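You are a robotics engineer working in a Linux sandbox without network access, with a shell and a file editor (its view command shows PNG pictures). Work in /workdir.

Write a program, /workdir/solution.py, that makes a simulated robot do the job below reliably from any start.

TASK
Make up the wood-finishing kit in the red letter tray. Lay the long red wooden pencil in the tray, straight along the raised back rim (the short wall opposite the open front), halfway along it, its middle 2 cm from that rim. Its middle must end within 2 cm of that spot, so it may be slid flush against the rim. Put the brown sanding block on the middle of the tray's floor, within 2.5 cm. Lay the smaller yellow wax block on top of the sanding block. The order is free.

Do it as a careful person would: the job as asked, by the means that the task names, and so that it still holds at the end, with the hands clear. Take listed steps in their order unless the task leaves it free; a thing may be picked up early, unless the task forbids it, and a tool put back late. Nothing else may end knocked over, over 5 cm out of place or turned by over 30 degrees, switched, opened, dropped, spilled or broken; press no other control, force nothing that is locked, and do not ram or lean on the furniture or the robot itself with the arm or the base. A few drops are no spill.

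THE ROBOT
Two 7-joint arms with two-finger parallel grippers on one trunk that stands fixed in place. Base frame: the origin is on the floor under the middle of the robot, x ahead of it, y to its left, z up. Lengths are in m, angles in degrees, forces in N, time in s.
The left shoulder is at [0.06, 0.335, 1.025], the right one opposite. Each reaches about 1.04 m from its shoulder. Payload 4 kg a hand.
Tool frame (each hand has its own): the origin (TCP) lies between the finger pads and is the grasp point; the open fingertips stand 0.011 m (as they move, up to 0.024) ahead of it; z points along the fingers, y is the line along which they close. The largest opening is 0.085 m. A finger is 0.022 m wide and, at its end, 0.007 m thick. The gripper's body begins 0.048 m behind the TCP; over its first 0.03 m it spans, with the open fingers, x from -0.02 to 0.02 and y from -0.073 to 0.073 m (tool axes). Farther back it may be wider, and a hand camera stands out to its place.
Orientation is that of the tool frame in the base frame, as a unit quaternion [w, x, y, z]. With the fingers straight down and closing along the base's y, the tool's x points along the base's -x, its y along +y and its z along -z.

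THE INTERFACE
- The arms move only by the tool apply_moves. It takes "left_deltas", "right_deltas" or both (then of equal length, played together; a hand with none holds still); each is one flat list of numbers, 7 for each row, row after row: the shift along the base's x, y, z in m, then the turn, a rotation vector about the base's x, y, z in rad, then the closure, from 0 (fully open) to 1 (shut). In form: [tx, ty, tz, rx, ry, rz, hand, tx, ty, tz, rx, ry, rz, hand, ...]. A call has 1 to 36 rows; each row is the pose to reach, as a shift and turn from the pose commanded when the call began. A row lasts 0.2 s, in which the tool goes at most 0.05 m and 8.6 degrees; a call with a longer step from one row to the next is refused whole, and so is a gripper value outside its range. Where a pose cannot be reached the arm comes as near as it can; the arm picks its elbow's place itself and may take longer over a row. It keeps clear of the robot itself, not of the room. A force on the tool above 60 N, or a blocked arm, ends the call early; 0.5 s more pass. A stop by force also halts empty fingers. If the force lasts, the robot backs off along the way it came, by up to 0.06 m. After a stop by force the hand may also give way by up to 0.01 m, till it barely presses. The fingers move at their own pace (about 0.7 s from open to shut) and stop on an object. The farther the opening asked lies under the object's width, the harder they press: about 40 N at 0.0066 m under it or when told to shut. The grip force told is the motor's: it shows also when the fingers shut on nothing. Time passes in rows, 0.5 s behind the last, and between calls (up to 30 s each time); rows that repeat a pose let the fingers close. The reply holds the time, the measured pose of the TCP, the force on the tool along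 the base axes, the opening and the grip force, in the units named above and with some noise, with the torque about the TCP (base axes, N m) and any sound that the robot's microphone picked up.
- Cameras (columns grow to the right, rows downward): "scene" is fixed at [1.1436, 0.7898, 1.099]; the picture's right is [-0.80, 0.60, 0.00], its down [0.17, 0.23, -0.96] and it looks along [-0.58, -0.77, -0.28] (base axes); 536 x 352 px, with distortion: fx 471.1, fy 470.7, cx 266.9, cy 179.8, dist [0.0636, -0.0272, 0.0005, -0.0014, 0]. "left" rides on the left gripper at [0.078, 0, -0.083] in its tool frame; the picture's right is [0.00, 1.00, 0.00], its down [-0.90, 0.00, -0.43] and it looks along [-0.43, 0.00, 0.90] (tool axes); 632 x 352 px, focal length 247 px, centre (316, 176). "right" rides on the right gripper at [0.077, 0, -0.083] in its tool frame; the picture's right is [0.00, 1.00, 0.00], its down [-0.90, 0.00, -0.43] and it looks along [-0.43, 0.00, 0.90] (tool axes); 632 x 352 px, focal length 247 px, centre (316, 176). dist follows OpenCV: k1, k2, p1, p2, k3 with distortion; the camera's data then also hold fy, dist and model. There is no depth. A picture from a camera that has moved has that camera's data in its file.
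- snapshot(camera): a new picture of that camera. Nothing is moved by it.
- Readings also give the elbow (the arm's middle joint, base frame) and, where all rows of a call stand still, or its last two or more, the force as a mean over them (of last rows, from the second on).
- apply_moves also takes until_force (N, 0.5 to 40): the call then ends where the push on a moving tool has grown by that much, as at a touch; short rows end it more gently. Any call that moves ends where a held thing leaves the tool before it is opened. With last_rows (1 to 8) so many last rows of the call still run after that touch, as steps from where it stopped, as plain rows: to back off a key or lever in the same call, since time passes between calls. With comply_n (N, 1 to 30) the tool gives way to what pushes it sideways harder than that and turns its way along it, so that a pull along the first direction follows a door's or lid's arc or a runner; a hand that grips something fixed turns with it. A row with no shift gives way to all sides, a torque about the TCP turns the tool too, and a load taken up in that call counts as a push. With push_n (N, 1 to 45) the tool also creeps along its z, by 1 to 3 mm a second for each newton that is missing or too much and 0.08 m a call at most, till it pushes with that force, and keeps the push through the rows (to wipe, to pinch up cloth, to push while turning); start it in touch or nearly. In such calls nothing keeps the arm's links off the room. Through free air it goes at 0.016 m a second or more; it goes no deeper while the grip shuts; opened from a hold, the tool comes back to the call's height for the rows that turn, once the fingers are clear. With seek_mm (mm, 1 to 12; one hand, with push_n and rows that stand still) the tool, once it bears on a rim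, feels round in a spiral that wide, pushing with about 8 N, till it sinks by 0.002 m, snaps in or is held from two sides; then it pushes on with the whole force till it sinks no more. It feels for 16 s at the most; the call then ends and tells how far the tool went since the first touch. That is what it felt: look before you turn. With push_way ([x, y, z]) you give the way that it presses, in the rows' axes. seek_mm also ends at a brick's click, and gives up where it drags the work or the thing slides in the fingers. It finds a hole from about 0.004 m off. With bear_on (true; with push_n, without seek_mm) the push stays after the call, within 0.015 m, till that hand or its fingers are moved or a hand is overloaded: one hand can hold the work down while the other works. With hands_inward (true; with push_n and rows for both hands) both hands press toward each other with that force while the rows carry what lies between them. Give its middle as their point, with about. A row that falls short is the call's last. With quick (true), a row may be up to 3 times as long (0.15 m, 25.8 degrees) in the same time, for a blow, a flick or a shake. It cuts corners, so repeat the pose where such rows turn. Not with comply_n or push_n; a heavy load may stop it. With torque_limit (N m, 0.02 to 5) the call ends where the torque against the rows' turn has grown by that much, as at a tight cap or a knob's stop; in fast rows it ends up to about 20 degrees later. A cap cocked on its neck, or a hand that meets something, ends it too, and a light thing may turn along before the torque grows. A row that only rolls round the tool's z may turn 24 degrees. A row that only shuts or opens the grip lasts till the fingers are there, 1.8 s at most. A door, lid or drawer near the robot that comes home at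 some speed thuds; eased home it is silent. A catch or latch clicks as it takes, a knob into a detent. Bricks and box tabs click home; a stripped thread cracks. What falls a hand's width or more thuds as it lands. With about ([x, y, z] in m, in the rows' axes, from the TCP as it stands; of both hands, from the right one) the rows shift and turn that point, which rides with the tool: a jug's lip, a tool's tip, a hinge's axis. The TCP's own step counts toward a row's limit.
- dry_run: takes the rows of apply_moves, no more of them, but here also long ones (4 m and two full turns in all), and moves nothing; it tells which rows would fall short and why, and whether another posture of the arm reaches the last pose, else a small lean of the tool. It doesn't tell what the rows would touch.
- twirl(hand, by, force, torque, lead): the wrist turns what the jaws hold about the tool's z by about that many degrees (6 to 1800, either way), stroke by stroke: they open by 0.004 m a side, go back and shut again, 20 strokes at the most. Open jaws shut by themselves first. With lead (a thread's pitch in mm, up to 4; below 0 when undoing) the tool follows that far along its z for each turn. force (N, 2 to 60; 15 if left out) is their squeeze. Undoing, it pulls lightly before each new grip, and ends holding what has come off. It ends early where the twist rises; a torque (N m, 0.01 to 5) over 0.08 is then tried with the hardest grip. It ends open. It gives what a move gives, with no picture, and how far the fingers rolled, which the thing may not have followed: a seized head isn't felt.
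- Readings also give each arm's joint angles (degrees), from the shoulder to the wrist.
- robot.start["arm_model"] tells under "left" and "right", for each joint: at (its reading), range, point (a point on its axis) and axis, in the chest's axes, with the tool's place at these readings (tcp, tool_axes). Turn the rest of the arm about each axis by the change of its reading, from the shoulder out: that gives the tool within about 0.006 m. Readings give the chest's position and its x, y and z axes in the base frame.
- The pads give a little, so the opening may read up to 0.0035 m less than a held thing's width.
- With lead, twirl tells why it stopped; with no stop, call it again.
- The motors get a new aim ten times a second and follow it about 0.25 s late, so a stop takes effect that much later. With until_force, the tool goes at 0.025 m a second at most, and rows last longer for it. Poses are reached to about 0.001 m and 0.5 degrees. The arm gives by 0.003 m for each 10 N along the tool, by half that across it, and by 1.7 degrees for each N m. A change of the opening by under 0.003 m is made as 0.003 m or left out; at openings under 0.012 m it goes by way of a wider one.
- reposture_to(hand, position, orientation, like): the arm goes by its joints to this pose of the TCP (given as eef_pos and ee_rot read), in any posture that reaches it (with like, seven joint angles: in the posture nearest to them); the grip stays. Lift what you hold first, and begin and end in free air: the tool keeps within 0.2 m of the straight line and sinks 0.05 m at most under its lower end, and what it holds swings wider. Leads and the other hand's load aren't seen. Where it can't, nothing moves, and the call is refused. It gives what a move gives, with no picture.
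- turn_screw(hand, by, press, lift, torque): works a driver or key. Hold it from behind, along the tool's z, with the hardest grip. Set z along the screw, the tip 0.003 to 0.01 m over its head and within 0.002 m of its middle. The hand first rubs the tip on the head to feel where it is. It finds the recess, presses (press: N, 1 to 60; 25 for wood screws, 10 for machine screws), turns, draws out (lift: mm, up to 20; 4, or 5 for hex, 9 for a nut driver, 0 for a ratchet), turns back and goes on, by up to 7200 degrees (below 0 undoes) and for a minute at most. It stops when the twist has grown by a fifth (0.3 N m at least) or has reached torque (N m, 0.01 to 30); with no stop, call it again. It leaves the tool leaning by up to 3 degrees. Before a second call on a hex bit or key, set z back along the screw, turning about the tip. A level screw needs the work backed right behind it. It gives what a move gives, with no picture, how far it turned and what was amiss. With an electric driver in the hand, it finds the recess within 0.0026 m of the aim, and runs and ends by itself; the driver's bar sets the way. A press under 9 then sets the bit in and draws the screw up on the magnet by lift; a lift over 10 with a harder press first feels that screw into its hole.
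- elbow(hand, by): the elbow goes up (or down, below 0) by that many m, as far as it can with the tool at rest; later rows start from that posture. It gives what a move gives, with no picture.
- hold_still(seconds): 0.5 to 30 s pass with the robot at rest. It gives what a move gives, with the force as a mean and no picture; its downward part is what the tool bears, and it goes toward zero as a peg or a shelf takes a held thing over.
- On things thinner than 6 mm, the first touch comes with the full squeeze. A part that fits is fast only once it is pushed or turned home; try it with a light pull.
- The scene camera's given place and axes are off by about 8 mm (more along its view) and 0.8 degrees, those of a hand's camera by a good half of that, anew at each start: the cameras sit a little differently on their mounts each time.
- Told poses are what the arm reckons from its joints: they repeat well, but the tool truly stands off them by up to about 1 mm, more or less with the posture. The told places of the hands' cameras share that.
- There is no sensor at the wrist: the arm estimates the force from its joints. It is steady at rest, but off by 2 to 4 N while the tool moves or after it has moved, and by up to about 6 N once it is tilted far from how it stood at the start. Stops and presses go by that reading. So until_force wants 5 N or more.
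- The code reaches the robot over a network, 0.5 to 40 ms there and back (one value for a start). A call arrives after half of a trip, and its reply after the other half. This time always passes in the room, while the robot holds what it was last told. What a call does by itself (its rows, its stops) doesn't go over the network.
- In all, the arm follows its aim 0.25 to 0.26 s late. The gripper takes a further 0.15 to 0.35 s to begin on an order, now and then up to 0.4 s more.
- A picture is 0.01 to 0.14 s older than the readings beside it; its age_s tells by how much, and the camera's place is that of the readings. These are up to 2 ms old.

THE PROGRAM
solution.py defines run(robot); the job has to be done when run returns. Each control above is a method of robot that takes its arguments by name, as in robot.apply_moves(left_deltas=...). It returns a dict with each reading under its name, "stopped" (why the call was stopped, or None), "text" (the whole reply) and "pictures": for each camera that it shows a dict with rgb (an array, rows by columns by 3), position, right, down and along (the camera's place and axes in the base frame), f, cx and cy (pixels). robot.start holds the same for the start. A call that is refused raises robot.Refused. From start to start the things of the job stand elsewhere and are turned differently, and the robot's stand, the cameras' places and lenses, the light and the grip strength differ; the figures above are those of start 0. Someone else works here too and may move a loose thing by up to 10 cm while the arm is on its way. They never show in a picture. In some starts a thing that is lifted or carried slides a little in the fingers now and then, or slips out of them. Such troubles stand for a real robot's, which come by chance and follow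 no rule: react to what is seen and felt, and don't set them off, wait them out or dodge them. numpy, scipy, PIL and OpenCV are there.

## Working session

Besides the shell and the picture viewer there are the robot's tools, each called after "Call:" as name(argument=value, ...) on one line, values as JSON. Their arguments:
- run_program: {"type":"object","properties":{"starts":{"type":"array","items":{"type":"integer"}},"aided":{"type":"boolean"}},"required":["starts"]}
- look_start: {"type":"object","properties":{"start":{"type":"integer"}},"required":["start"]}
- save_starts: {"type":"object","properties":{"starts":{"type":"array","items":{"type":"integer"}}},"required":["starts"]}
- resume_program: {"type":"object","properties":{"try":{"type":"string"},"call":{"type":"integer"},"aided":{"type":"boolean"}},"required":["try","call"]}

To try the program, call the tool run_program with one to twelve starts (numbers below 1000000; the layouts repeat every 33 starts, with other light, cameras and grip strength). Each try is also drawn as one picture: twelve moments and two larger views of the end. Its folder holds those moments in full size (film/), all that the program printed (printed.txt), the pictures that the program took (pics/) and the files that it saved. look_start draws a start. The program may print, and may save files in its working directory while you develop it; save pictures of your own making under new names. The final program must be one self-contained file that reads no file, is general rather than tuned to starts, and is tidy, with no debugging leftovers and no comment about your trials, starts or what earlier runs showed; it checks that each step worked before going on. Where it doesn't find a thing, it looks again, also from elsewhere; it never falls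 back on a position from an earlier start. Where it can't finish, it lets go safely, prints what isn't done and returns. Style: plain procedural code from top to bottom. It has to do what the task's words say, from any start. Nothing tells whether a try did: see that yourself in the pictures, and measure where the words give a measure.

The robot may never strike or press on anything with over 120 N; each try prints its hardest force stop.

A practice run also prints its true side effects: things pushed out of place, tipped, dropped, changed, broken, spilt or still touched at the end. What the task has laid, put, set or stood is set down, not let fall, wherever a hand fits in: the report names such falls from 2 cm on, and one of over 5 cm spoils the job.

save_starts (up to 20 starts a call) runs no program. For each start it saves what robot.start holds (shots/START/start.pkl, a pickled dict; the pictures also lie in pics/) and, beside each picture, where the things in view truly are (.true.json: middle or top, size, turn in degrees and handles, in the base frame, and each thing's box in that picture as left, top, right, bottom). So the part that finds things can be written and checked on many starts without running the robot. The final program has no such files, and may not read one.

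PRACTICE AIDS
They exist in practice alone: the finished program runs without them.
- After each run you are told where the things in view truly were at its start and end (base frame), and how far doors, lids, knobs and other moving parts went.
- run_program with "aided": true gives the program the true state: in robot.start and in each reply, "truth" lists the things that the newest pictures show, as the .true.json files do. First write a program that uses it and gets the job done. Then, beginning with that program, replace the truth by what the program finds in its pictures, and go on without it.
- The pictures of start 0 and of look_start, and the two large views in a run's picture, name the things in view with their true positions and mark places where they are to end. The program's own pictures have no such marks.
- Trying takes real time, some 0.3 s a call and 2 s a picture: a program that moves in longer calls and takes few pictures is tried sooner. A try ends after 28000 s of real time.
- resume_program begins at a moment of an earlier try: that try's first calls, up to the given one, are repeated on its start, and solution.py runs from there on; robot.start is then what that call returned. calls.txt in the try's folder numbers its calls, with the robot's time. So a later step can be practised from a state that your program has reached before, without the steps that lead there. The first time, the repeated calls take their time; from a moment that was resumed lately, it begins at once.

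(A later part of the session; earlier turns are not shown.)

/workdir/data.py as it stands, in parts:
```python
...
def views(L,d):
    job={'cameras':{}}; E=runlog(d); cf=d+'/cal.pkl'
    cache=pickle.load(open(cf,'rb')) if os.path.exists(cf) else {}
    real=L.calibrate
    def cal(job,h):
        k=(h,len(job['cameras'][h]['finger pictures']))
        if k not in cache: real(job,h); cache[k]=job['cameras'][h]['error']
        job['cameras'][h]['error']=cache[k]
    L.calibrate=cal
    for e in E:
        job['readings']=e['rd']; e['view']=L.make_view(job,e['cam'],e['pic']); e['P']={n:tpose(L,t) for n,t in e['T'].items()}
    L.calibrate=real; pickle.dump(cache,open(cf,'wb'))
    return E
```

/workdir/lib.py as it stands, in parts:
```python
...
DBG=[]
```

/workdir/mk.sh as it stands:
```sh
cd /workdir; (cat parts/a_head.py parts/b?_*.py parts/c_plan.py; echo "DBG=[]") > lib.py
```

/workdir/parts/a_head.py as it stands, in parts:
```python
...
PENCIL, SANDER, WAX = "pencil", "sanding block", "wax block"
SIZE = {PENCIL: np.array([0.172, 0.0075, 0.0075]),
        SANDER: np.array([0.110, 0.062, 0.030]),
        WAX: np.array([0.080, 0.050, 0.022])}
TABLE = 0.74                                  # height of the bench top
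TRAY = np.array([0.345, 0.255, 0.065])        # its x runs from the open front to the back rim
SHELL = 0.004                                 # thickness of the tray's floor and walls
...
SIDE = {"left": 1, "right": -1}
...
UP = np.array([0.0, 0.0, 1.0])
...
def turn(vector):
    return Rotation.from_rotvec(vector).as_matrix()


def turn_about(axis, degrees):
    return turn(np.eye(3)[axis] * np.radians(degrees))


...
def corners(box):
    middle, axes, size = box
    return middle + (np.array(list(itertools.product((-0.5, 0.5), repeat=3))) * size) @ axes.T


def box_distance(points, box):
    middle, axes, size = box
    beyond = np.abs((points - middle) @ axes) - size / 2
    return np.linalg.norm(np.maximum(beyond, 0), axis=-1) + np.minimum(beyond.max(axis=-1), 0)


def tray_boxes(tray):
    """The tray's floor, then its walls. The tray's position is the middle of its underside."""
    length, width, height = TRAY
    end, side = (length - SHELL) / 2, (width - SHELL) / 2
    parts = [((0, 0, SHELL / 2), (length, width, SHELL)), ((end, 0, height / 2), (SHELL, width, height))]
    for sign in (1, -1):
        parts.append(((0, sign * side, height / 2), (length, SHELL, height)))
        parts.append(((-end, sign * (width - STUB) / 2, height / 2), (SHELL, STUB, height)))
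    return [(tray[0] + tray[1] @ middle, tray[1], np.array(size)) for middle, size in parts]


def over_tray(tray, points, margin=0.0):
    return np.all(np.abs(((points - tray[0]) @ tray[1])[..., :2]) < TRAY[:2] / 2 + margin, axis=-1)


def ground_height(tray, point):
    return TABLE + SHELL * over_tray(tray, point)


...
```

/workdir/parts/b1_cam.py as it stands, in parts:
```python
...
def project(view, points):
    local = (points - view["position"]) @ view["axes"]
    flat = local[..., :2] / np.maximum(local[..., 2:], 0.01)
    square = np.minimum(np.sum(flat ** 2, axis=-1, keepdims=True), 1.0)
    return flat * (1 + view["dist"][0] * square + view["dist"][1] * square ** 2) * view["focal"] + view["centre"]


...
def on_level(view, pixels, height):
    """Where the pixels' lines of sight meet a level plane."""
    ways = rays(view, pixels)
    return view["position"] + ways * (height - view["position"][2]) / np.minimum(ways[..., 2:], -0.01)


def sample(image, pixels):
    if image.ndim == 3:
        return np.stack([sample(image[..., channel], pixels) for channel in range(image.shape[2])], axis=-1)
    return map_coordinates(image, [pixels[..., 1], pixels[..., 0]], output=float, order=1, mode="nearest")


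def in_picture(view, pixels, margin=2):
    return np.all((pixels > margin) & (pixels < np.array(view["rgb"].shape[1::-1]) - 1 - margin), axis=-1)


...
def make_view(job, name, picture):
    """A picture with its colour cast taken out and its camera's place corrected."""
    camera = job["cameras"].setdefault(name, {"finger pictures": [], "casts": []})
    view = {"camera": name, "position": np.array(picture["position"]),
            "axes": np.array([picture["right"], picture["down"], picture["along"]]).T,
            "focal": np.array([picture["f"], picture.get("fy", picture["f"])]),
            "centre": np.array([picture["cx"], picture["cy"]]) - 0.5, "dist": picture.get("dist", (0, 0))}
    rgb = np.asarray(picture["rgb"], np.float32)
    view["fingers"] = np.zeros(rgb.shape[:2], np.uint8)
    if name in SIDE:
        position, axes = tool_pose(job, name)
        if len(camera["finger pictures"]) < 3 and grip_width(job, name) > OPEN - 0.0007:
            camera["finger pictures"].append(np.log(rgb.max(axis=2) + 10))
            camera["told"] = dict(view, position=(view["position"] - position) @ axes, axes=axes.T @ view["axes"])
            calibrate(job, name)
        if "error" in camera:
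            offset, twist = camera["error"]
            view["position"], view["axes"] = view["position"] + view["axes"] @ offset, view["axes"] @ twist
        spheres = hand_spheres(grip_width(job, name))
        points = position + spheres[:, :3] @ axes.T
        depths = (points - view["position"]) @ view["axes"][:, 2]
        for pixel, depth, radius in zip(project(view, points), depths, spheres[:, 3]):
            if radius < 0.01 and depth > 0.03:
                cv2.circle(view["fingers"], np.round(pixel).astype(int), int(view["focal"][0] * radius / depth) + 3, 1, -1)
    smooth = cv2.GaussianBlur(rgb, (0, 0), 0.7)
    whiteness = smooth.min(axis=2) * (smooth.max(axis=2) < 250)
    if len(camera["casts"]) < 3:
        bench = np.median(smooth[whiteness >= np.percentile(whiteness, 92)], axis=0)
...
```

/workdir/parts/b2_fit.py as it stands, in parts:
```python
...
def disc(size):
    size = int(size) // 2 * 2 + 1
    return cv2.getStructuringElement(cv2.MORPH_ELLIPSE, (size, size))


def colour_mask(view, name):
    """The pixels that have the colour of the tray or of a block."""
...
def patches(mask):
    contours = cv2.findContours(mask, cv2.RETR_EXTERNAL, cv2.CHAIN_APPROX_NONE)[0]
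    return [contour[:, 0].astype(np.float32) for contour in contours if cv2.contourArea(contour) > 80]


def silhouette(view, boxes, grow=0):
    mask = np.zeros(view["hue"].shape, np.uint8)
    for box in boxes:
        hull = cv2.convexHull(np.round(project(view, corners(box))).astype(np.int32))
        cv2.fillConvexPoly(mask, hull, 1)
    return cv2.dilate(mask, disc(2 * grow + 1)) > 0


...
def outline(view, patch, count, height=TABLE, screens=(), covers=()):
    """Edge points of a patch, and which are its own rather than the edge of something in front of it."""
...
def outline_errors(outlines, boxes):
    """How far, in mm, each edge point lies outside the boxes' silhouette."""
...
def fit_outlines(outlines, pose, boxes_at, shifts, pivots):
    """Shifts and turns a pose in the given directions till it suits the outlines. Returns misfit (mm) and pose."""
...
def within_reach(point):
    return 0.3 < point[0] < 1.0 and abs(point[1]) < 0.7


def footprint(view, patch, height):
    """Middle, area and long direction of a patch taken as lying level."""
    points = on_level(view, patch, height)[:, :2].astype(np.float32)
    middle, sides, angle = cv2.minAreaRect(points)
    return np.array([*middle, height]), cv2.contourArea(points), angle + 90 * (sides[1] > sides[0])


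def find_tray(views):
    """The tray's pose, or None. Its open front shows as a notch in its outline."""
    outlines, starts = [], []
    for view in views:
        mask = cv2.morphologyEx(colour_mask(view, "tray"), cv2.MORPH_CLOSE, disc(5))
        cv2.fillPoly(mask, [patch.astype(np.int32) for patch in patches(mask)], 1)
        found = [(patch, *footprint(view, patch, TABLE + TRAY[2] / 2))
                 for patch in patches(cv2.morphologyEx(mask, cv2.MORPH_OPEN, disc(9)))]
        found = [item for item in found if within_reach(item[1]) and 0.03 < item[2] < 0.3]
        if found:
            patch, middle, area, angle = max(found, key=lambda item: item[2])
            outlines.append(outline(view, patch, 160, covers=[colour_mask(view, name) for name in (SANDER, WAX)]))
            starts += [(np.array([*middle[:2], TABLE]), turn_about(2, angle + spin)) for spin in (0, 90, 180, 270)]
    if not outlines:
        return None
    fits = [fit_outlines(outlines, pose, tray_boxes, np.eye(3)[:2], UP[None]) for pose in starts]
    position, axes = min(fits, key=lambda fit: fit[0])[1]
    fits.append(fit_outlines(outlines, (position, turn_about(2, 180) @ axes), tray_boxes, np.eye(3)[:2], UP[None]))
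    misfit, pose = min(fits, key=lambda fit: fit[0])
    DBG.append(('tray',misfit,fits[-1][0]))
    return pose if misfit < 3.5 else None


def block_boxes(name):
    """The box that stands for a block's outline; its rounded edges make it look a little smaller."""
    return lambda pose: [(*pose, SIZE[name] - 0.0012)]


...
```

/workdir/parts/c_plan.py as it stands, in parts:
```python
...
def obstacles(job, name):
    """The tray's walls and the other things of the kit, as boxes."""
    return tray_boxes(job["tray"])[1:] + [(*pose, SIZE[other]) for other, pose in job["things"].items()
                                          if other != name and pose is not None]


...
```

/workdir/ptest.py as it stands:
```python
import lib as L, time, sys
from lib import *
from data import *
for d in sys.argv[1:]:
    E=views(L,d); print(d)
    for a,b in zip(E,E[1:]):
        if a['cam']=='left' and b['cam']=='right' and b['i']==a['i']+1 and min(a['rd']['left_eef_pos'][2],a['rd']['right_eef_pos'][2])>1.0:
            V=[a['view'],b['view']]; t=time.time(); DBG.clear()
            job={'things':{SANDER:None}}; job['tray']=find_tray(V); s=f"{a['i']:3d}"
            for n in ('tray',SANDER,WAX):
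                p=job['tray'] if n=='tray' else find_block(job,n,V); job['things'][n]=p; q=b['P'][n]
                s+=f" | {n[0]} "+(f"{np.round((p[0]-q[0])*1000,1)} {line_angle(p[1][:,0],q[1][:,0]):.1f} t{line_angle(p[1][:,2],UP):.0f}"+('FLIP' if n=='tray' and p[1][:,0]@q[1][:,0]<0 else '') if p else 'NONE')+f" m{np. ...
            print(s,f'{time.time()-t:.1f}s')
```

View /workdir/v/a.png

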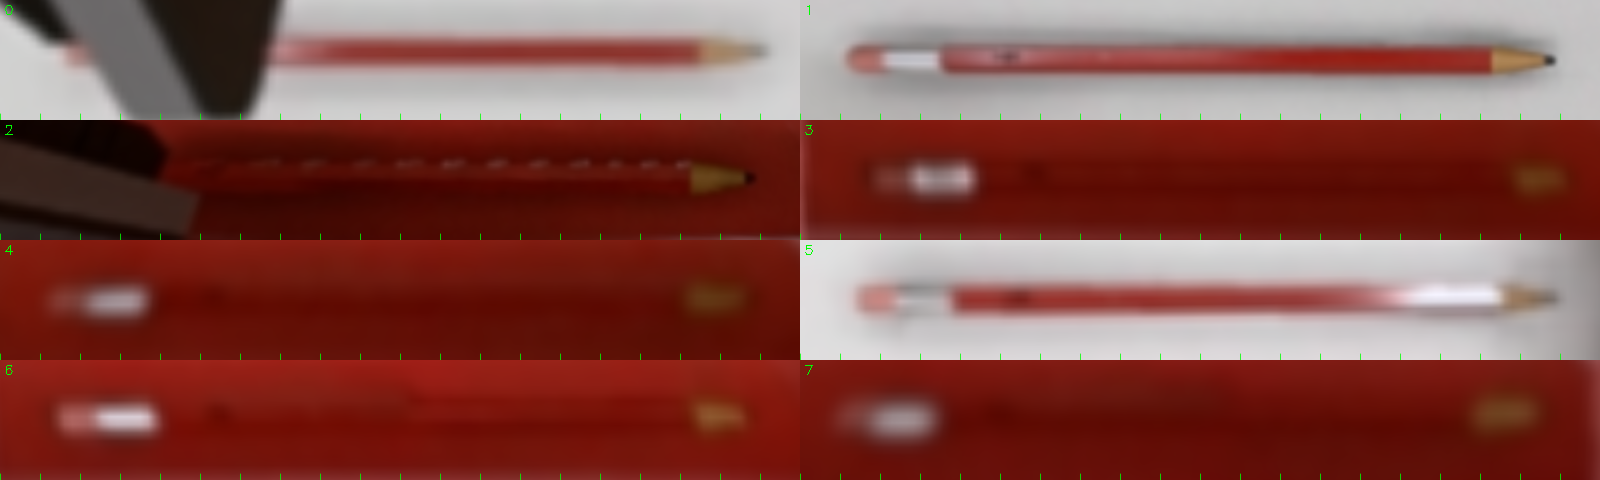

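```bash
cd /workdir && python3 - <<'E'
s=open('parts/a_head.py').read()
a=s.index("TRAY = np"); b=s.index("\nSIDE = ")
s=s[:a]+'''TRAY = np.array([0.33, 0.24, 0.066])          # inside the walls; its x runs from the open front to the back rim
FLOOR = 0.004                                 # thickness of the tray's floor
STUB = 0.028                                  # length of the wall stubs beside the open front
PENCIL_SPOT = 0.149                           # from the tray's middle: 2 cm short of the back rim
'''+s[b:]
a=s.index("def tray_boxes"); b=s.index("def over_tray")
s=s[:a]+'''def tray_boxes(tray, wall=0.003):
    """Floor, side walls, back wall and front stubs. The tray's position is the middle of its underside."""
    length, width, height = TRAY
    end, side = (length + wall) / 2, (width + wall) / 2
    parts = [((0, 0, FLOOR / 2), (length + 2 * wall, width + 2 * wall, FLOOR))]
    parts += [((0, sign * side, height / 2), (length + 2 * wall, wall, height)) for sign in (1, -1)]
    parts += [((end, 0, height / 2), (wall, width + 2 * wall, height))]
    parts += [((-end, sign * (side - STUB / 2), height / 2), (wall, STUB, height)) for sign in (1, -1)]
    return [(tray[0] + tray[1] @ middle, tray[1], np.array(size)) for middle, size in parts]


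'''+s[b:]
s=s.replace("SHELL","FLOOR")
open('parts/a_head.py','w').write(s)
s=open('parts/c_plan.py').read()
s=s.replace("SHELL","FLOOR").replace('tray_boxes(job["tray"])[1:] + [','tray_boxes(job["tray"], 0.0075)[1:] + [')
open('parts/c_plan.py','w').write(s)
s=open('parts/b2_fit.py').read()
s=s.replace("SIZE[name] - 0.0012","SIZE[name] - 0.0018")
a=s.index("def find_tray"); b=s.index("def block_boxes")
s=s[:a]+'''def tray_outlines(views):
    """The outline of the largest red patch on the bench, in each view that shows one."""
    outlines = []
    for view in views:
        mask = cv2.morphologyEx(colour_mask(view, "tray"), cv2.MORPH_CLOSE, disc(5))
        cv2.fillPoly(mask, [patch.astype(np.int32) for patch in patches(mask)], 1)
        found = [(patch, *footprint(view, patch, TABLE + TRAY[2] / 2))
                 for patch in patches(cv2.morphologyEx(mask, cv2.MORPH_OPEN, disc(9)))]
        found = [item for item in found if within_reach(item[1]) and 0.03 < item[2] < 0.3]
        if found:
            patch, middle, _, angle = max(found, key=lambda item: item[2])
            edge = outline(view, patch, 160, covers=[colour_mask(view, name) for name in (SANDER, WAX)])
            outlines.append(dict(edge, middle=np.array([*middle[:2], TABLE]), angle=angle))
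    return outlines


def find_tray(views):
    """The tray's pose, or None. Its open front shows as a notch in its outline."""
    outlines = tray_outlines(views)
    if not outlines:
        return None
    starts = [(edge["middle"], turn_about(2, edge["angle"] + spin)) for edge in outlines for spin in (0, 90)]
    fits = [fit_outlines(outlines, pose, tray_boxes, np.eye(3)[:2], UP[None]) for pose in starts]
    position, axes = min(fits, key=lambda fit: fit[0])[1]
    starts = [(position + axes[:, 0] * along, turn_about(2, spin) @ axes)
              for along in (-0.015, 0.015) for spin in (0, 180)]
    fits += [fit_outlines(outlines, pose, tray_boxes, np.eye(3)[:2], UP[None]) for pose in starts]
    misfit, pose = min(fits, key=lambda fit: fit[0])
    DBG.append(('tray',misfit,min(f[0] for f in fits if f[1][1][:,0]@pose[1][:,0]<0.5)))
    return pose if misfit < 4 else None


def tilted_view(view, tilt):
    """The view with its hand camera tilted about the finger pads, which so keep their place in the picture."""
    twist = turn([*tilt, 0])
    pads = np.array([0.0, 0.035, 0.105])
    return dict(view, position=view["position"] + view["axes"] @ (pads - twist @ pads), axes=view["axes"] @ twist)


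def align_cameras(job, views):
    """Finds what tilt the hands' cameras still have, as the one at which their views of the tray agree."""
    tray = find_tray(views)
    if tray is None:
        return
    outlines = tray_outlines(views)

    def errors(x):
        tilts = dict(zip(SIDE, x[3:].reshape(2, 2) / 200))
        edges = [dict(edge, view=tilted_view(edge["view"], tilts[edge["view"]["camera"]])) for edge in outlines]
        pose = (tray[0] + [x[0] / 1000, x[1] / 1000, 0], turn_about(2, x[2]) @ tray[1])
        return np.concatenate([outline_errors(edges, tray_boxes(pose)), np.repeat(0.5 * x[3:], 16)])

    tilts = least_squares(errors, np.zeros(7), loss="cauchy", f_scale=2.0, x_scale=3.0).x[3:].reshape(2, 2) / 200
    for hand, tilt in zip(SIDE, tilts):
        job["cameras"][hand]["tilt"] = tilt


'''+s[b:]
open('parts/b2_fit.py','w').write(s)
s=open('parts/b1_cam.py').read()
s=s.replace('''view["axes"] @ twist
''','''view["axes"] @ twist
            view = tilted_view(view, camera["tilt"])
''').replace('"casts": []}','"casts": [], "tilt": (0, 0)}').replace('len(camera["finger pictures"]) < 3','len(camera["finger pictures"]) < 2')
open('parts/b1_cam.py','w').write(s)
s=open('data.py').read()
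s=s.replace("    for e in E:\n        job['readings']","""    H=[e for e in E if e['cam']!='scene'][:4]; V=[]
    for e in H: job['readings']=e['rd']; V.append(L.make_view(job,e['cam'],e['pic']))
    if 'tilt' not in cache: L.align_cameras(job,V); cache['tilt']={h:job['cameras'][h]['tilt'] for h in L.SIDE}
    for h in L.SIDE: job['cameras'][h]['tilt']=cache['tilt'][h]
    for e in E:
        job['readings']""")
open('data.py','w').write(s)
E
cat > parts/b3_pencil.py <<'E'

# ---------------------------------------------------------------- finding the pencil
# On the bench its red barrel shows; in the red tray only its wooden tip and its steel ferrule do.
# Its x runs toward the tip. PARTS tells where each part lies along it, and how much it counts.

PARTS = {"tip": (np.array([0.076, 0.081]), 1.0),
         "ferrule": (np.array([-0.074, -0.067]), 1.0),
         "barrel": (np.r_[-0.083, np.linspace(-0.06, 0.07, 11)], 2.5)}


def pencil_cues(job, view, depth):
    """For each part of the pencil, an image that is bright where a narrow spot of its colour stands out."""
    red, green, blue = cv2.split(view["rgb"] / (view["rgb"].sum(axis=2, keepdims=True) + 0.08))
    width = view["focal"][0] * SIZE[PENCIL][1] / depth
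    blocks = colour_mask(view, SANDER) | colour_mask(view, WAX)
    blocks = cv2.dilate(cv2.morphologyEx(blocks, cv2.MORPH_OPEN, disc(1.3 * width + 3)), disc(0.7 * width + 7))
    free = (blocks == 0) & (view["fingers"] == 0) & (view["value"] > 0.16)
    walls = tray_boxes(job["tray"])[1:]
    slots = silhouette(view, [(middle + UP * 0.003, axes, size - [0.02, 0, 0.024])
                              for middle, axes, size in walls[:2]], 1)
    cues = {}
    for part, colour, usual, barred in (("tip", green - blue, 0.07, slots), ("ferrule", blue, 0.1, slots),
                                        ("barrel", red - green, 0.2, silhouette(view, walls, 3))):
        contrast = cv2.morphologyEx(np.clip(colour, 0, 0.32 if part == "ferrule" else 1),
                                    cv2.MORPH_TOPHAT, disc(1.6 * width + 6))
        cues[part] = cv2.GaussianBlur(contrast / usual * (free & ~barred), (0, 0), 0.2 * width)
    return cues


def pencil_score(sights, middles, ways):
    """How well the pictures bear out pencils with these middles and directions."""
    score = 0
    for part, (places, weight) in PARTS.items():
        points = middles[..., None, :] + places[:, None] * ways[..., None, :]
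        signs = []
        for view, cues in sights:
            pixels = project(view, points)
            signs.append(np.tanh(np.maximum(sample(cues[part], pixels) - 0.15, 0)) * in_picture(view, pixels, 0))
        score = score + weight * (0.6 * np.max(signs, axis=0) + 0.4 * np.mean(signs, axis=0)).mean(axis=-1)
    return score


def pencil_way(azimuth, slope):
    azimuth, slope = np.radians(azimuth), np.radians(slope)
    return np.stack([np.cos(azimuth) * np.cos(slope), np.sin(azimuth) * np.cos(slope),
                     np.sin(slope) * np.ones_like(azimuth)], axis=-1)


def pencil_height(base, slope, place=0.0):
    """Height of a place along a pencil whose lower end rests at the height `base`."""
    rise = np.sin(np.radians(slope))
    return base + SIZE[PENCIL][2] / 2 + abs(rise) * SIZE[PENCIL][0] / 2 + rise * place


def prop_gap(job, middles, ways):
    """How far pencils are from resting on a wall or a block."""
    points = middles[..., None, :] + np.linspace(-0.086, 0.086, 44)[:, None] * ways[..., None, :]
    gaps = np.min([box_distance(points, box) for box in obstacles(job, PENCIL)], axis=0)
    return np.abs(gaps.min(axis=-1) - SIZE[PENCIL][2] / 2)


def brightest_spots(view, image, count):
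    rows, columns = np.nonzero((image > 0.45) & (image == cv2.dilate(image, np.ones((15, 15), np.uint8))))
    spots = [(columns[i], rows[i]) for i in np.argsort(-image[rows, columns])]
    return [spot for spot in spots if within_reach(on_level(view, spot, TABLE))][:count]


def pencil_guesses(job, sights, rests):
    """Pencils through the pictures' likeliest spots: score, middle, azimuth, slope and base of each."""
    azimuths, guesses = np.arange(0, 360, 1.5), []
    for (view, cues), (part, places) in itertools.product(
            sights, (("tip", [0.079]), ("ferrule", [-0.07]), ("barrel", [-0.03, 0.04]))):
        for spot, place, (slope, base) in itertools.product(brightest_spots(view, cues[part], 3), places, rests):
            ways = pencil_way(azimuths, slope)
            middles = on_level(view, spot, pencil_height(base, slope, place)) - place * ways
            scores = pencil_score(sights, middles, ways)
            best = np.argmax(scores)
            propped = slope != 0 or base > TABLE + FLOOR
            doubt = 25 * prop_gap(job, middles[best], ways[best]) if propped else 0
            guesses.append((scores[best] - doubt, middles[best], azimuths[best], slope, base))
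    return sorted(guesses, key=lambda guess: -guess[0])


def refine_pencil(job, sights, middle, azimuth, slope, base):
    """Score and pose of the best pencil near a guess."""
    propped = slope != 0 or base > TABLE + FLOOR
    if base <= TABLE + FLOOR:
        base = ground_height(job["tray"], middle - np.sign(slope) * pencil_way(azimuth, slope) * SIZE[PENCIL][0] / 2)

    def pose_at(x):
        tilt = slope + x[3:].sum()
        return (np.array([*(middle[:2] + x[:2] / 1000), pencil_height(base, tilt)]),
                turn_about(2, azimuth + x[2]) @ turn_about(1, -tilt))

    def loss(x):
        position, axes = pose_at(x)
        doubt = 0.15 + 25 * prop_gap(job, position, axes[:, 0]) if propped else 0
        return doubt - pencil_score(sights, position, axes[:, 0])

    slides = np.zeros((41, 4 if slope else 3))
    slides[:, :2] = np.linspace(-40, 40, 41)[:, None] * pencil_way(azimuth, 0)[:2]
    start = min(slides, key=loss)
    simplex = start + 2 * np.eye(len(start) + 1, len(start))
    result = minimize(loss, start, method="Nelder-Mead",
                      options={"initial_simplex": simplex, "xatol": 0.1, "fatol": 0.003})
    return -result.fun, pose_at(result.x)


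def find_pencil(job, views):
    """The pencil's pose, lying or leaning, or None."""
    sights = [(view, pencil_cues(job, view, view["position"][2] - TABLE)) for view in views]
    tops = [corners(box)[:, 2].max() for box in obstacles(job, PENCIL)[5:]]
    lying = [(0, TABLE + FLOOR / 2)]
    propped = [(slope, TABLE + FLOOR / 2) for slope in range(-56, 57, 7) if slope] + [(0, top) for top in tops]
    best = (0, None)
    for rests in (lying, propped):
        for guess in pencil_guesses(job, sights, rests)[:4]:
            best = max(best, refine_pencil(job, sights, *guess[1:]), key=lambda fit: fit[0])
    DBG.append((PENCIL,best[0]))
    return best[1] if best[0] > 1.1 else None

E
sh mk.sh; rm -f runs/*/cal.pkl; sed -i "s/for n in ('tray',SANDER,WAX):/for n in ('tray',SANDER,WAX,PENCIL):/; s/else find_block(job,n,V);/else find_pencil(job,V) if n==PENCIL else find_block(job,n,V);/; s/np.round((p\[0\]-q\[0\])\*1000,1)/np.round((p[0]-q[0])*1000).astype(int)/" ptest.py; python3 ptest.py runs/005_*
```

```text
runs/005_start1Traceback (most recent call last):
  File "/workdir/ptest.py", line 11, in <module>
    p=job['tray'] if n=='tray' else find_pencil(job,V) if n==PENCIL else find_block(job,n,V); job['things'][n]=p; q=b['P'][n]
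                                    ~~~~~~~~~~~^^^^^^^
  File "/workdir/lib.py", line 609, in find_pencil
    tops = [corners(box)[:, 2].max() for box in obstacles(job, PENCIL)[5:]]
                                                ~~~~~~~~~^^^^^^^^^^^^^
  File "/workdir/lib.py", line 648, in obstacles
    return tray_boxes(job["tray"], 0.0075)[1:] + [(*pose, SIZE[other]) for other, pose in job["things"].items()
                                                          ~~~~^^^^^^^
KeyError: 'tray'
```

```bash
cd /workdir && sed -i "s/job\['things'\]\[n\]=p;/job['things'].update({} if n=='tray' else {n:p});/" ptest.py; python3 ptest.py runs/005_* | sed 's/  */ /g; s/ t0//g'
```

```text
runs/005_start1
 5 | t [0 1 0] 0.2 m[1.3 3.3] | s [ 0 -1 0] 1.0 m[1.5] | w [0 0 0] 1.3 m[0.8] | p [1 1 0] 0.4 m[2.4] 3.5s
 22 | t [0 1 0] 0.2 m[1.4 3.2] | s [-1 0 0] 0.6 m[1.1] | w [0 0 0] 1.3 m[1.] | p [-2 0 0] 0.3 m[2.1] 2.9s
 36 | t [0 1 0] 0.1 m[1.4 3.2] | s [-1 -1 0] 0.6 m[1.1] | w [0 0 0] 1.3 m[1.2] | p [-2 -1 0] 0.5 m[2.3] 2.9s
 53 | t [-1 1 0] 0.6 m[1.4 3.2] | s [-1 -1 0] 0.8 m[1.1] | w [0 0 0] 1.4 m[1.] | p [-1 -2 0] 0.0 m[2.5] 2.9s
 73 | t [0 1 0] 0.6 m[1.3 3.1] | s [-1 -1 0] 0.4 m[1.1] | w [ 1 1 -3] 2.5 t5 m[1.] | p [-4 2 0] 0.7 m[2.3] 2.9s
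 80 | t [0 1 0] 0.6 m[1.2 3. ] | s [-1 0 0] 1.2 m[1.1] | w [ 1 1 -3] 1.8 t6 m[1.] | p [0 1 0] 1.2 m[2.3] 3.0s
 96 | t [0 1 0] 0.4 m[1.4 3.4] | s [-1 0 4] 0.1 t20 m[1.6] | w [0 0 0] 1.2 m[1.] | p [-2 1 0] 0.3 m[2.5] 4.2s
runs/005_start11
 5 | t [-2 -1 0] 0.2 m[2.1 4.2] | s [ 0 -2 0] 0.4 m[0.7] | w [2 0 0] 0.3 m[0.5] | p [1 0 0] 0.1 m[2.] 2.3s
 25 | t [-1 -1 0] 0.2 m[1.9 3.9] | s [ 0 -2 0] 0.2 m[0.9] | w [2 1 0] 0.1 m[0.6] | p [ 3 21 72] 59.1 t57 m[2.] 2.3s
 44 | t [-1 -1 0] 0.1 m[1.7 3.6] | s [1 0 0] 0.4 m[1.5] | w [2 0 0] 0.5 m[0.6] | p [ 6 17 65] 52.5 t50 m[2.1] 3.0s
 63 | t [-1 -1 0] 0.2 m[2. 3.9] | s [1 0 0] 0.6 m[1.2] | w [ 1 -1 0] 0.4 m[1.] | p [ 6 11 68] 55.5 t53 m[2.] 2.9s
runs/005_start2
 5 | t [-1 0 0] 0.1 m[1.4 2.9] | s [-1 44 40] 90.0 t90 m[1.2] | w [0 0 0] 1.6 m[0.7] | p [0 1 0] 0.0 m[2.3] 2.0s
 25 | t [-1 1 0] 0.1 m[1.2 2.9] | s [0 1 0] 0.3 m[1.2] | w [0 0 0] 0.5 m[0.7] | p [0 0 0] 0.9 m[2.6] 1.6s
 41 | t [-1 0 0] 0.1 m[1.3 3.2] | s [0 0 0] 0.1 m[1.5] | w [-1 0 0] 0.3 m[0.7] | p [1 0 0] 0.9 m[2.9] 2.0s
 60 | t [-1 0 0] 0.1 m[1.3 2.9] | s [-1 1 0] 0.2 m[1.2] | w [0 0 0] 0.4 m[0.7] | p [1 0 0] 0.9 m[2.7] 1.8s
 73 | t [-1 0 0] 0.1 m[1.3 3. ] | s [-1 2 0] 0.6 m[1.3] | w [0 0 0] 0.3 m[0.6] | p [1 0 0] 1.0 m[2.7] 2.1s
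 80 | t [-1 0 0] 0.1 m[1.3 2.9] | s [-1 2 0] 0.3 m[1.3] | w [1 0 0] 0.8 m[1.] | p [ 0 -1 0] 0.6 m[2.8] 1.8s
 99 | t [-1 1 0] 0.1 m[1.3 2.9] | s [-1 2 0] 0.2 m[1.2] | w [0 1 0] 0.3 m[1.1] | p [1 0 0] 0.3 m[2.7] 1.9s
runs/005_start23
 5 | t [ 2 -3 0] 0.0 m[1.3 3. ] | s [ 0 -2 0] 0.0 m[0.8] | w [ 0 -2 -1] 0.8 t7 m[1.1] | p [0 0 0] 0.1 m[1.6] 3.1s
 25 | t [ 2 -2 0] 0.0 m[1.3 3.1] | s [ 0 -2 0] 0.5 m[0.8] | w [ 1 -3 0] 0.4 m[1.1] | p [ 3 -2 0] 1.0 m[2.6] 2.5s
 44 | t [ 2 -3 0] 0.0 m[1.3 3.1] | s [ 1 -1 0] 0.4 m[1.4] | w [ 1 -3 0] 0.1 m[1.2] | p [ 3 -2 0] 0.3 m[2.8] 2.5s
 63 | t [ 2 -3 0] 0.0 m[1.2 3. ] | s [ 318 -356 12] 0.3 t90 m[0.5] | w NONE m[4.5] | p [ 3 -3 0] 0.9 m[2.5] 2.9s
runs/005_start27
 5 | t [ 2 -1 0] 0.3 m[1.6 3. ] | s [ 0 -2 0] 0.4 m[0.5] | w [2 1 0] 0.6 m[0.7] | p [1 0 0] 0.3 m[2.2] 1.7s
 25 | t [2 0 0] 0.3 m[1.5 3.4] | s [ 0 -1 0] 0.2 m[0.5] | w [2 3 0] 0.4 m[0.6] | p [-1 -1 0] 0.7 m[2.8] 1.7s
 32 | t [ 3 -2 0] 0.2 m[1.3 3.2] | s [ 0 -1 0] 0.2 m[1.] | w [2 2 0] 0.4 m[0.7] | p [-1 -1 0] 0.5 m[2.7] 1.7s
 51 | t [ 3 -2 0] 0.2 m[1.3 3.1] | s [1 0 0] 0.7 m[1.3] | w [2 2 0] 0.4 m[0.6] | p [-1 -1 0] 0.5 m[2.7] 1.8s
 70 | t [ 2 -2 0] 0.3 m[1.2 3. ] | s [0 0 0] 0.6 m[1.4] | w [ 1 -1 0] 0.5 m[0.9] | p [-1 -1 0] 0.8 m[2.8] 2.1s
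runs/005_start28
 5 | t [ 1 -2 0] 0.2 m[1.6 3.4] | s [ 0 -1 0] 0.2 m[1.4] | w [ 2 -2 0] 1.1 m[1.2] | p [ 2 -2 0] 0.0 m[1.8] 2.1s
 25 | t [ 0 -2 0] 0.3 m[1.3 3.2] | s [ 0 -1 0] 0.1 m[0.9] | w [ 1 -2 0] 1.3 m[1.1] | p [3 2 0] 0.1 m[2.6] 1.8s
 44 | t [ 0 -2 0] 0.2 m[1.5 3.3] | s [ 1 -1 0] 0.1 m[0.9] | w [ 1 -1 0] 1.2 m[1.2] | p [ 4 -1 0] 0.8 m[2.5] 1.9s
 63 | t [-1 -2 0] 0.2 m[1.5 3.3] | s [ 1 -1 0] 0.3 m[1.1] | w [ 1 -1 0] 0.2 m[0.9] | p [4 1 0] 0.3 m[2.4] 1.8s
```

```bash
cd /workdir && ls && ls parts runs && wc -l parts/* && cat parts/a_head.py
```

```text
caltest.py
data.py
hist.py
lib.py
mk.sh
mont.py
parts
pics
plantest.py
ptest.py
runs
shots
show.py
solution.py
start0
tab.py
trace.py
v
parts:
a_head.py
aided_job.py
b1_cam.py
b2_fit.py
b3_pencil.py
c_plan.py
devwrap.py
exp.py

runs:
003_start11
004_start0
005_start1
005_start11
005_start2
005_start23
005_start27
005_start28
006_start30
006_start6
007_start6
  149 parts/a_head.py
   50 parts/aided_job.py
  108 parts/b1_cam.py
  240 parts/b2_fit.py
  121 parts/b3_pencil.py
  140 parts/c_plan.py
   19 parts/devwrap.py
   63 parts/exp.py
  890 total
"""Makes up the wood-finishing kit: pencil, sanding block and wax block into the letter tray."""
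import itertools

import cv2
import numpy as np
from scipy.ndimage import map_coordinates
from scipy.optimize import least_squares, minimize
from scipy.spatial.transform import Rotation

PENCIL, SANDER, WAX = "pencil", "sanding block", "wax block"
SIZE = {PENCIL: np.array([0.172, 0.0075, 0.0075]),
        SANDER: np.array([0.110, 0.062, 0.030]),
        WAX: np.array([0.080, 0.050, 0.022])}
TABLE = 0.74                                  # height of the bench top
TRAY = np.array([0.33, 0.24, 0.066])          # inside the walls; its x runs from the open front to the back rim
FLOOR = 0.004                                 # thickness of the tray's floor
STUB = 0.028                                  # length of the wall stubs beside the open front
PENCIL_SPOT = 0.149                           # from the tray's middle: 2 cm short of the back rim

SIDE = {"left": 1, "right": -1}
SHOULDER = np.array([0.06, 0.335, 1.025])
WRIST_BACK = 0.31                             # from the TCP back to the wrist's centre
WRIST_REACH = 0.724                           # from the shoulder to the wrist's centre, at most
OPEN = 0.085
UP = np.array([0.0, 0.0, 1.0])
FINGERS_DOWN = np.diag([-1.0, 1.0, -1.0])


# ---------------------------------------------------------------- geometry
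# A pose is a pair: position and rotation matrix. A box is a pose and a size.

def turn(vector):
    return Rotation.from_rotvec(vector).as_matrix()


def turn_about(axis, degrees):
    return turn(np.eye(3)[axis] * np.radians(degrees))


def unit(vector):
    return vector / max(np.linalg.norm(vector), 1e-9)


def heading(vector):
    return np.degrees(np.arctan2(vector[1], vector[0]))


def line_angle(a, b):
    """Angle between two undirected lines, in degrees."""
    return np.degrees(np.arccos(min(1.0, abs(unit(a) @ unit(b)))))


def corners(box):
    middle, axes, size = box
    return middle + (np.array(list(itertools.product((-0.5, 0.5), repeat=3))) * size) @ axes.T


def box_distance(points, box):
    middle, axes, size = box
    beyond = np.abs((points - middle) @ axes) - size / 2
    return np.linalg.norm(np.maximum(beyond, 0), axis=-1) + np.minimum(beyond.max(axis=-1), 0)


def tray_boxes(tray, wall=0.003):
    """Floor, side walls, back wall and front stubs. The tray's position is the middle of its underside."""
    length, width, height = TRAY
    end, side = (length + wall) / 2, (width + wall) / 2
    parts = [((0, 0, FLOOR / 2), (length + 2 * wall, width + 2 * wall, FLOOR))]
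    parts += [((0, sign * side, height / 2), (length + 2 * wall, wall, height)) for sign in (1, -1)]
    parts += [((end, 0, height / 2), (wall, width + 2 * wall, height))]
    parts += [((-end, sign * (side - STUB / 2), height / 2), (wall, STUB, height)) for sign in (1, -1)]
    return [(tray[0] + tray[1] @ middle, tray[1], np.array(size)) for middle, size in parts]


def over_tray(tray, points, margin=0.0):
    return np.all(np.abs(((points - tray[0]) @ tray[1])[..., :2]) < TRAY[:2] / 2 + margin, axis=-1)


def ground_height(tray, point):
    return TABLE + FLOOR * over_tray(tray, point)


# ---------------------------------------------------------------- moving the arms

def tool_pose(job, hand):
    w, x, y, z = job["readings"][hand + "_ee_rot"]
    return np.array(job["readings"][hand + "_eef_pos"]), Rotation.from_quat([x, y, z, w]).as_matrix()


def grip_width(job, hand):
    return job["readings"][hand + "_grip_width"]


def lean_and_spin(hand, axes):
    """Splits an orientation into a lean from the vertical and a spin, counted the way the wrist has room."""
    pivot = np.cross(-UP, axes[:, 2])
    lean = unit(pivot) * np.arctan2(np.linalg.norm(pivot), -axes[2, 2])
    spin = SIDE[hand] * heading((turn(-lean) @ axes @ FINGERS_DOWN)[:, 0])
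    return lean, (spin + 40) % 360 - 40


def orientation(hand, lean, spin):
    return turn(lean) @ turn_about(2, SIDE[hand] * spin) @ FINGERS_DOWN


def wrist_distance(hand, pose):
    return np.linalg.norm(pose[0] - WRIST_BACK * pose[1][:, 2] - SHOULDER * [1, SIDE[hand], 1])


def move(job, hand, poses, opening, step=0.04, **options):
    """Takes the tool through the poses, by `step` metres a row. Returns False if it was stopped."""
    path = []
    before = tool_pose(job, hand)
    for pose in poses:
        (lean0, spin0), (lean1, spin1) = lean_and_spin(hand, before[1]), lean_and_spin(hand, pose[1])
        degrees = np.degrees(np.linalg.norm(lean1 - lean0)) + abs(spin1 - spin0)
        count = int(np.ceil(max(np.linalg.norm(pose[0] - before[0]) / step, degrees / 8, 1)))
        for part in np.arange(1, count + 1) / count:
            path.append((before[0] + part * (pose[0] - before[0]),
                         orientation(hand, lean0 + part * (lean1 - lean0), spin0 + part * (spin1 - spin0))))
        before = pose
    closure = float(np.clip(1 - opening / OPEN, 0, 1))
    while path:
        position, axes = tool_pose(job, hand)
        rows = []
        while path and len(rows) < 36 and (not rows or np.linalg.norm(rows[-1][3:6]) < 2.9):
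            pose = path.pop(0)
            rows.append([*(pose[0] - position), *Rotation.from_matrix(pose[1] @ axes.T).as_rotvec(), closure])
        job["readings"] = job["robot"].apply_moves(**{hand + "_deltas": np.ravel(rows).tolist()}, **options)
        if job["readings"]["stopped"]:
            return False
    return True


def shifted(pose, offset):
    return pose[0] + offset, pose[1]


def at_height(pose, height):
    return shifted(pose, UP * (height - pose[0][2]))


def shift(job, hand, offset, opening, step=0.04, **options):
    return move(job, hand, [shifted(tool_pose(job, hand), offset)], opening, step, **options)


def set_grip(job, hand, opening):
    move(job, hand, [tool_pose(job, hand)] * 3, opening)
```

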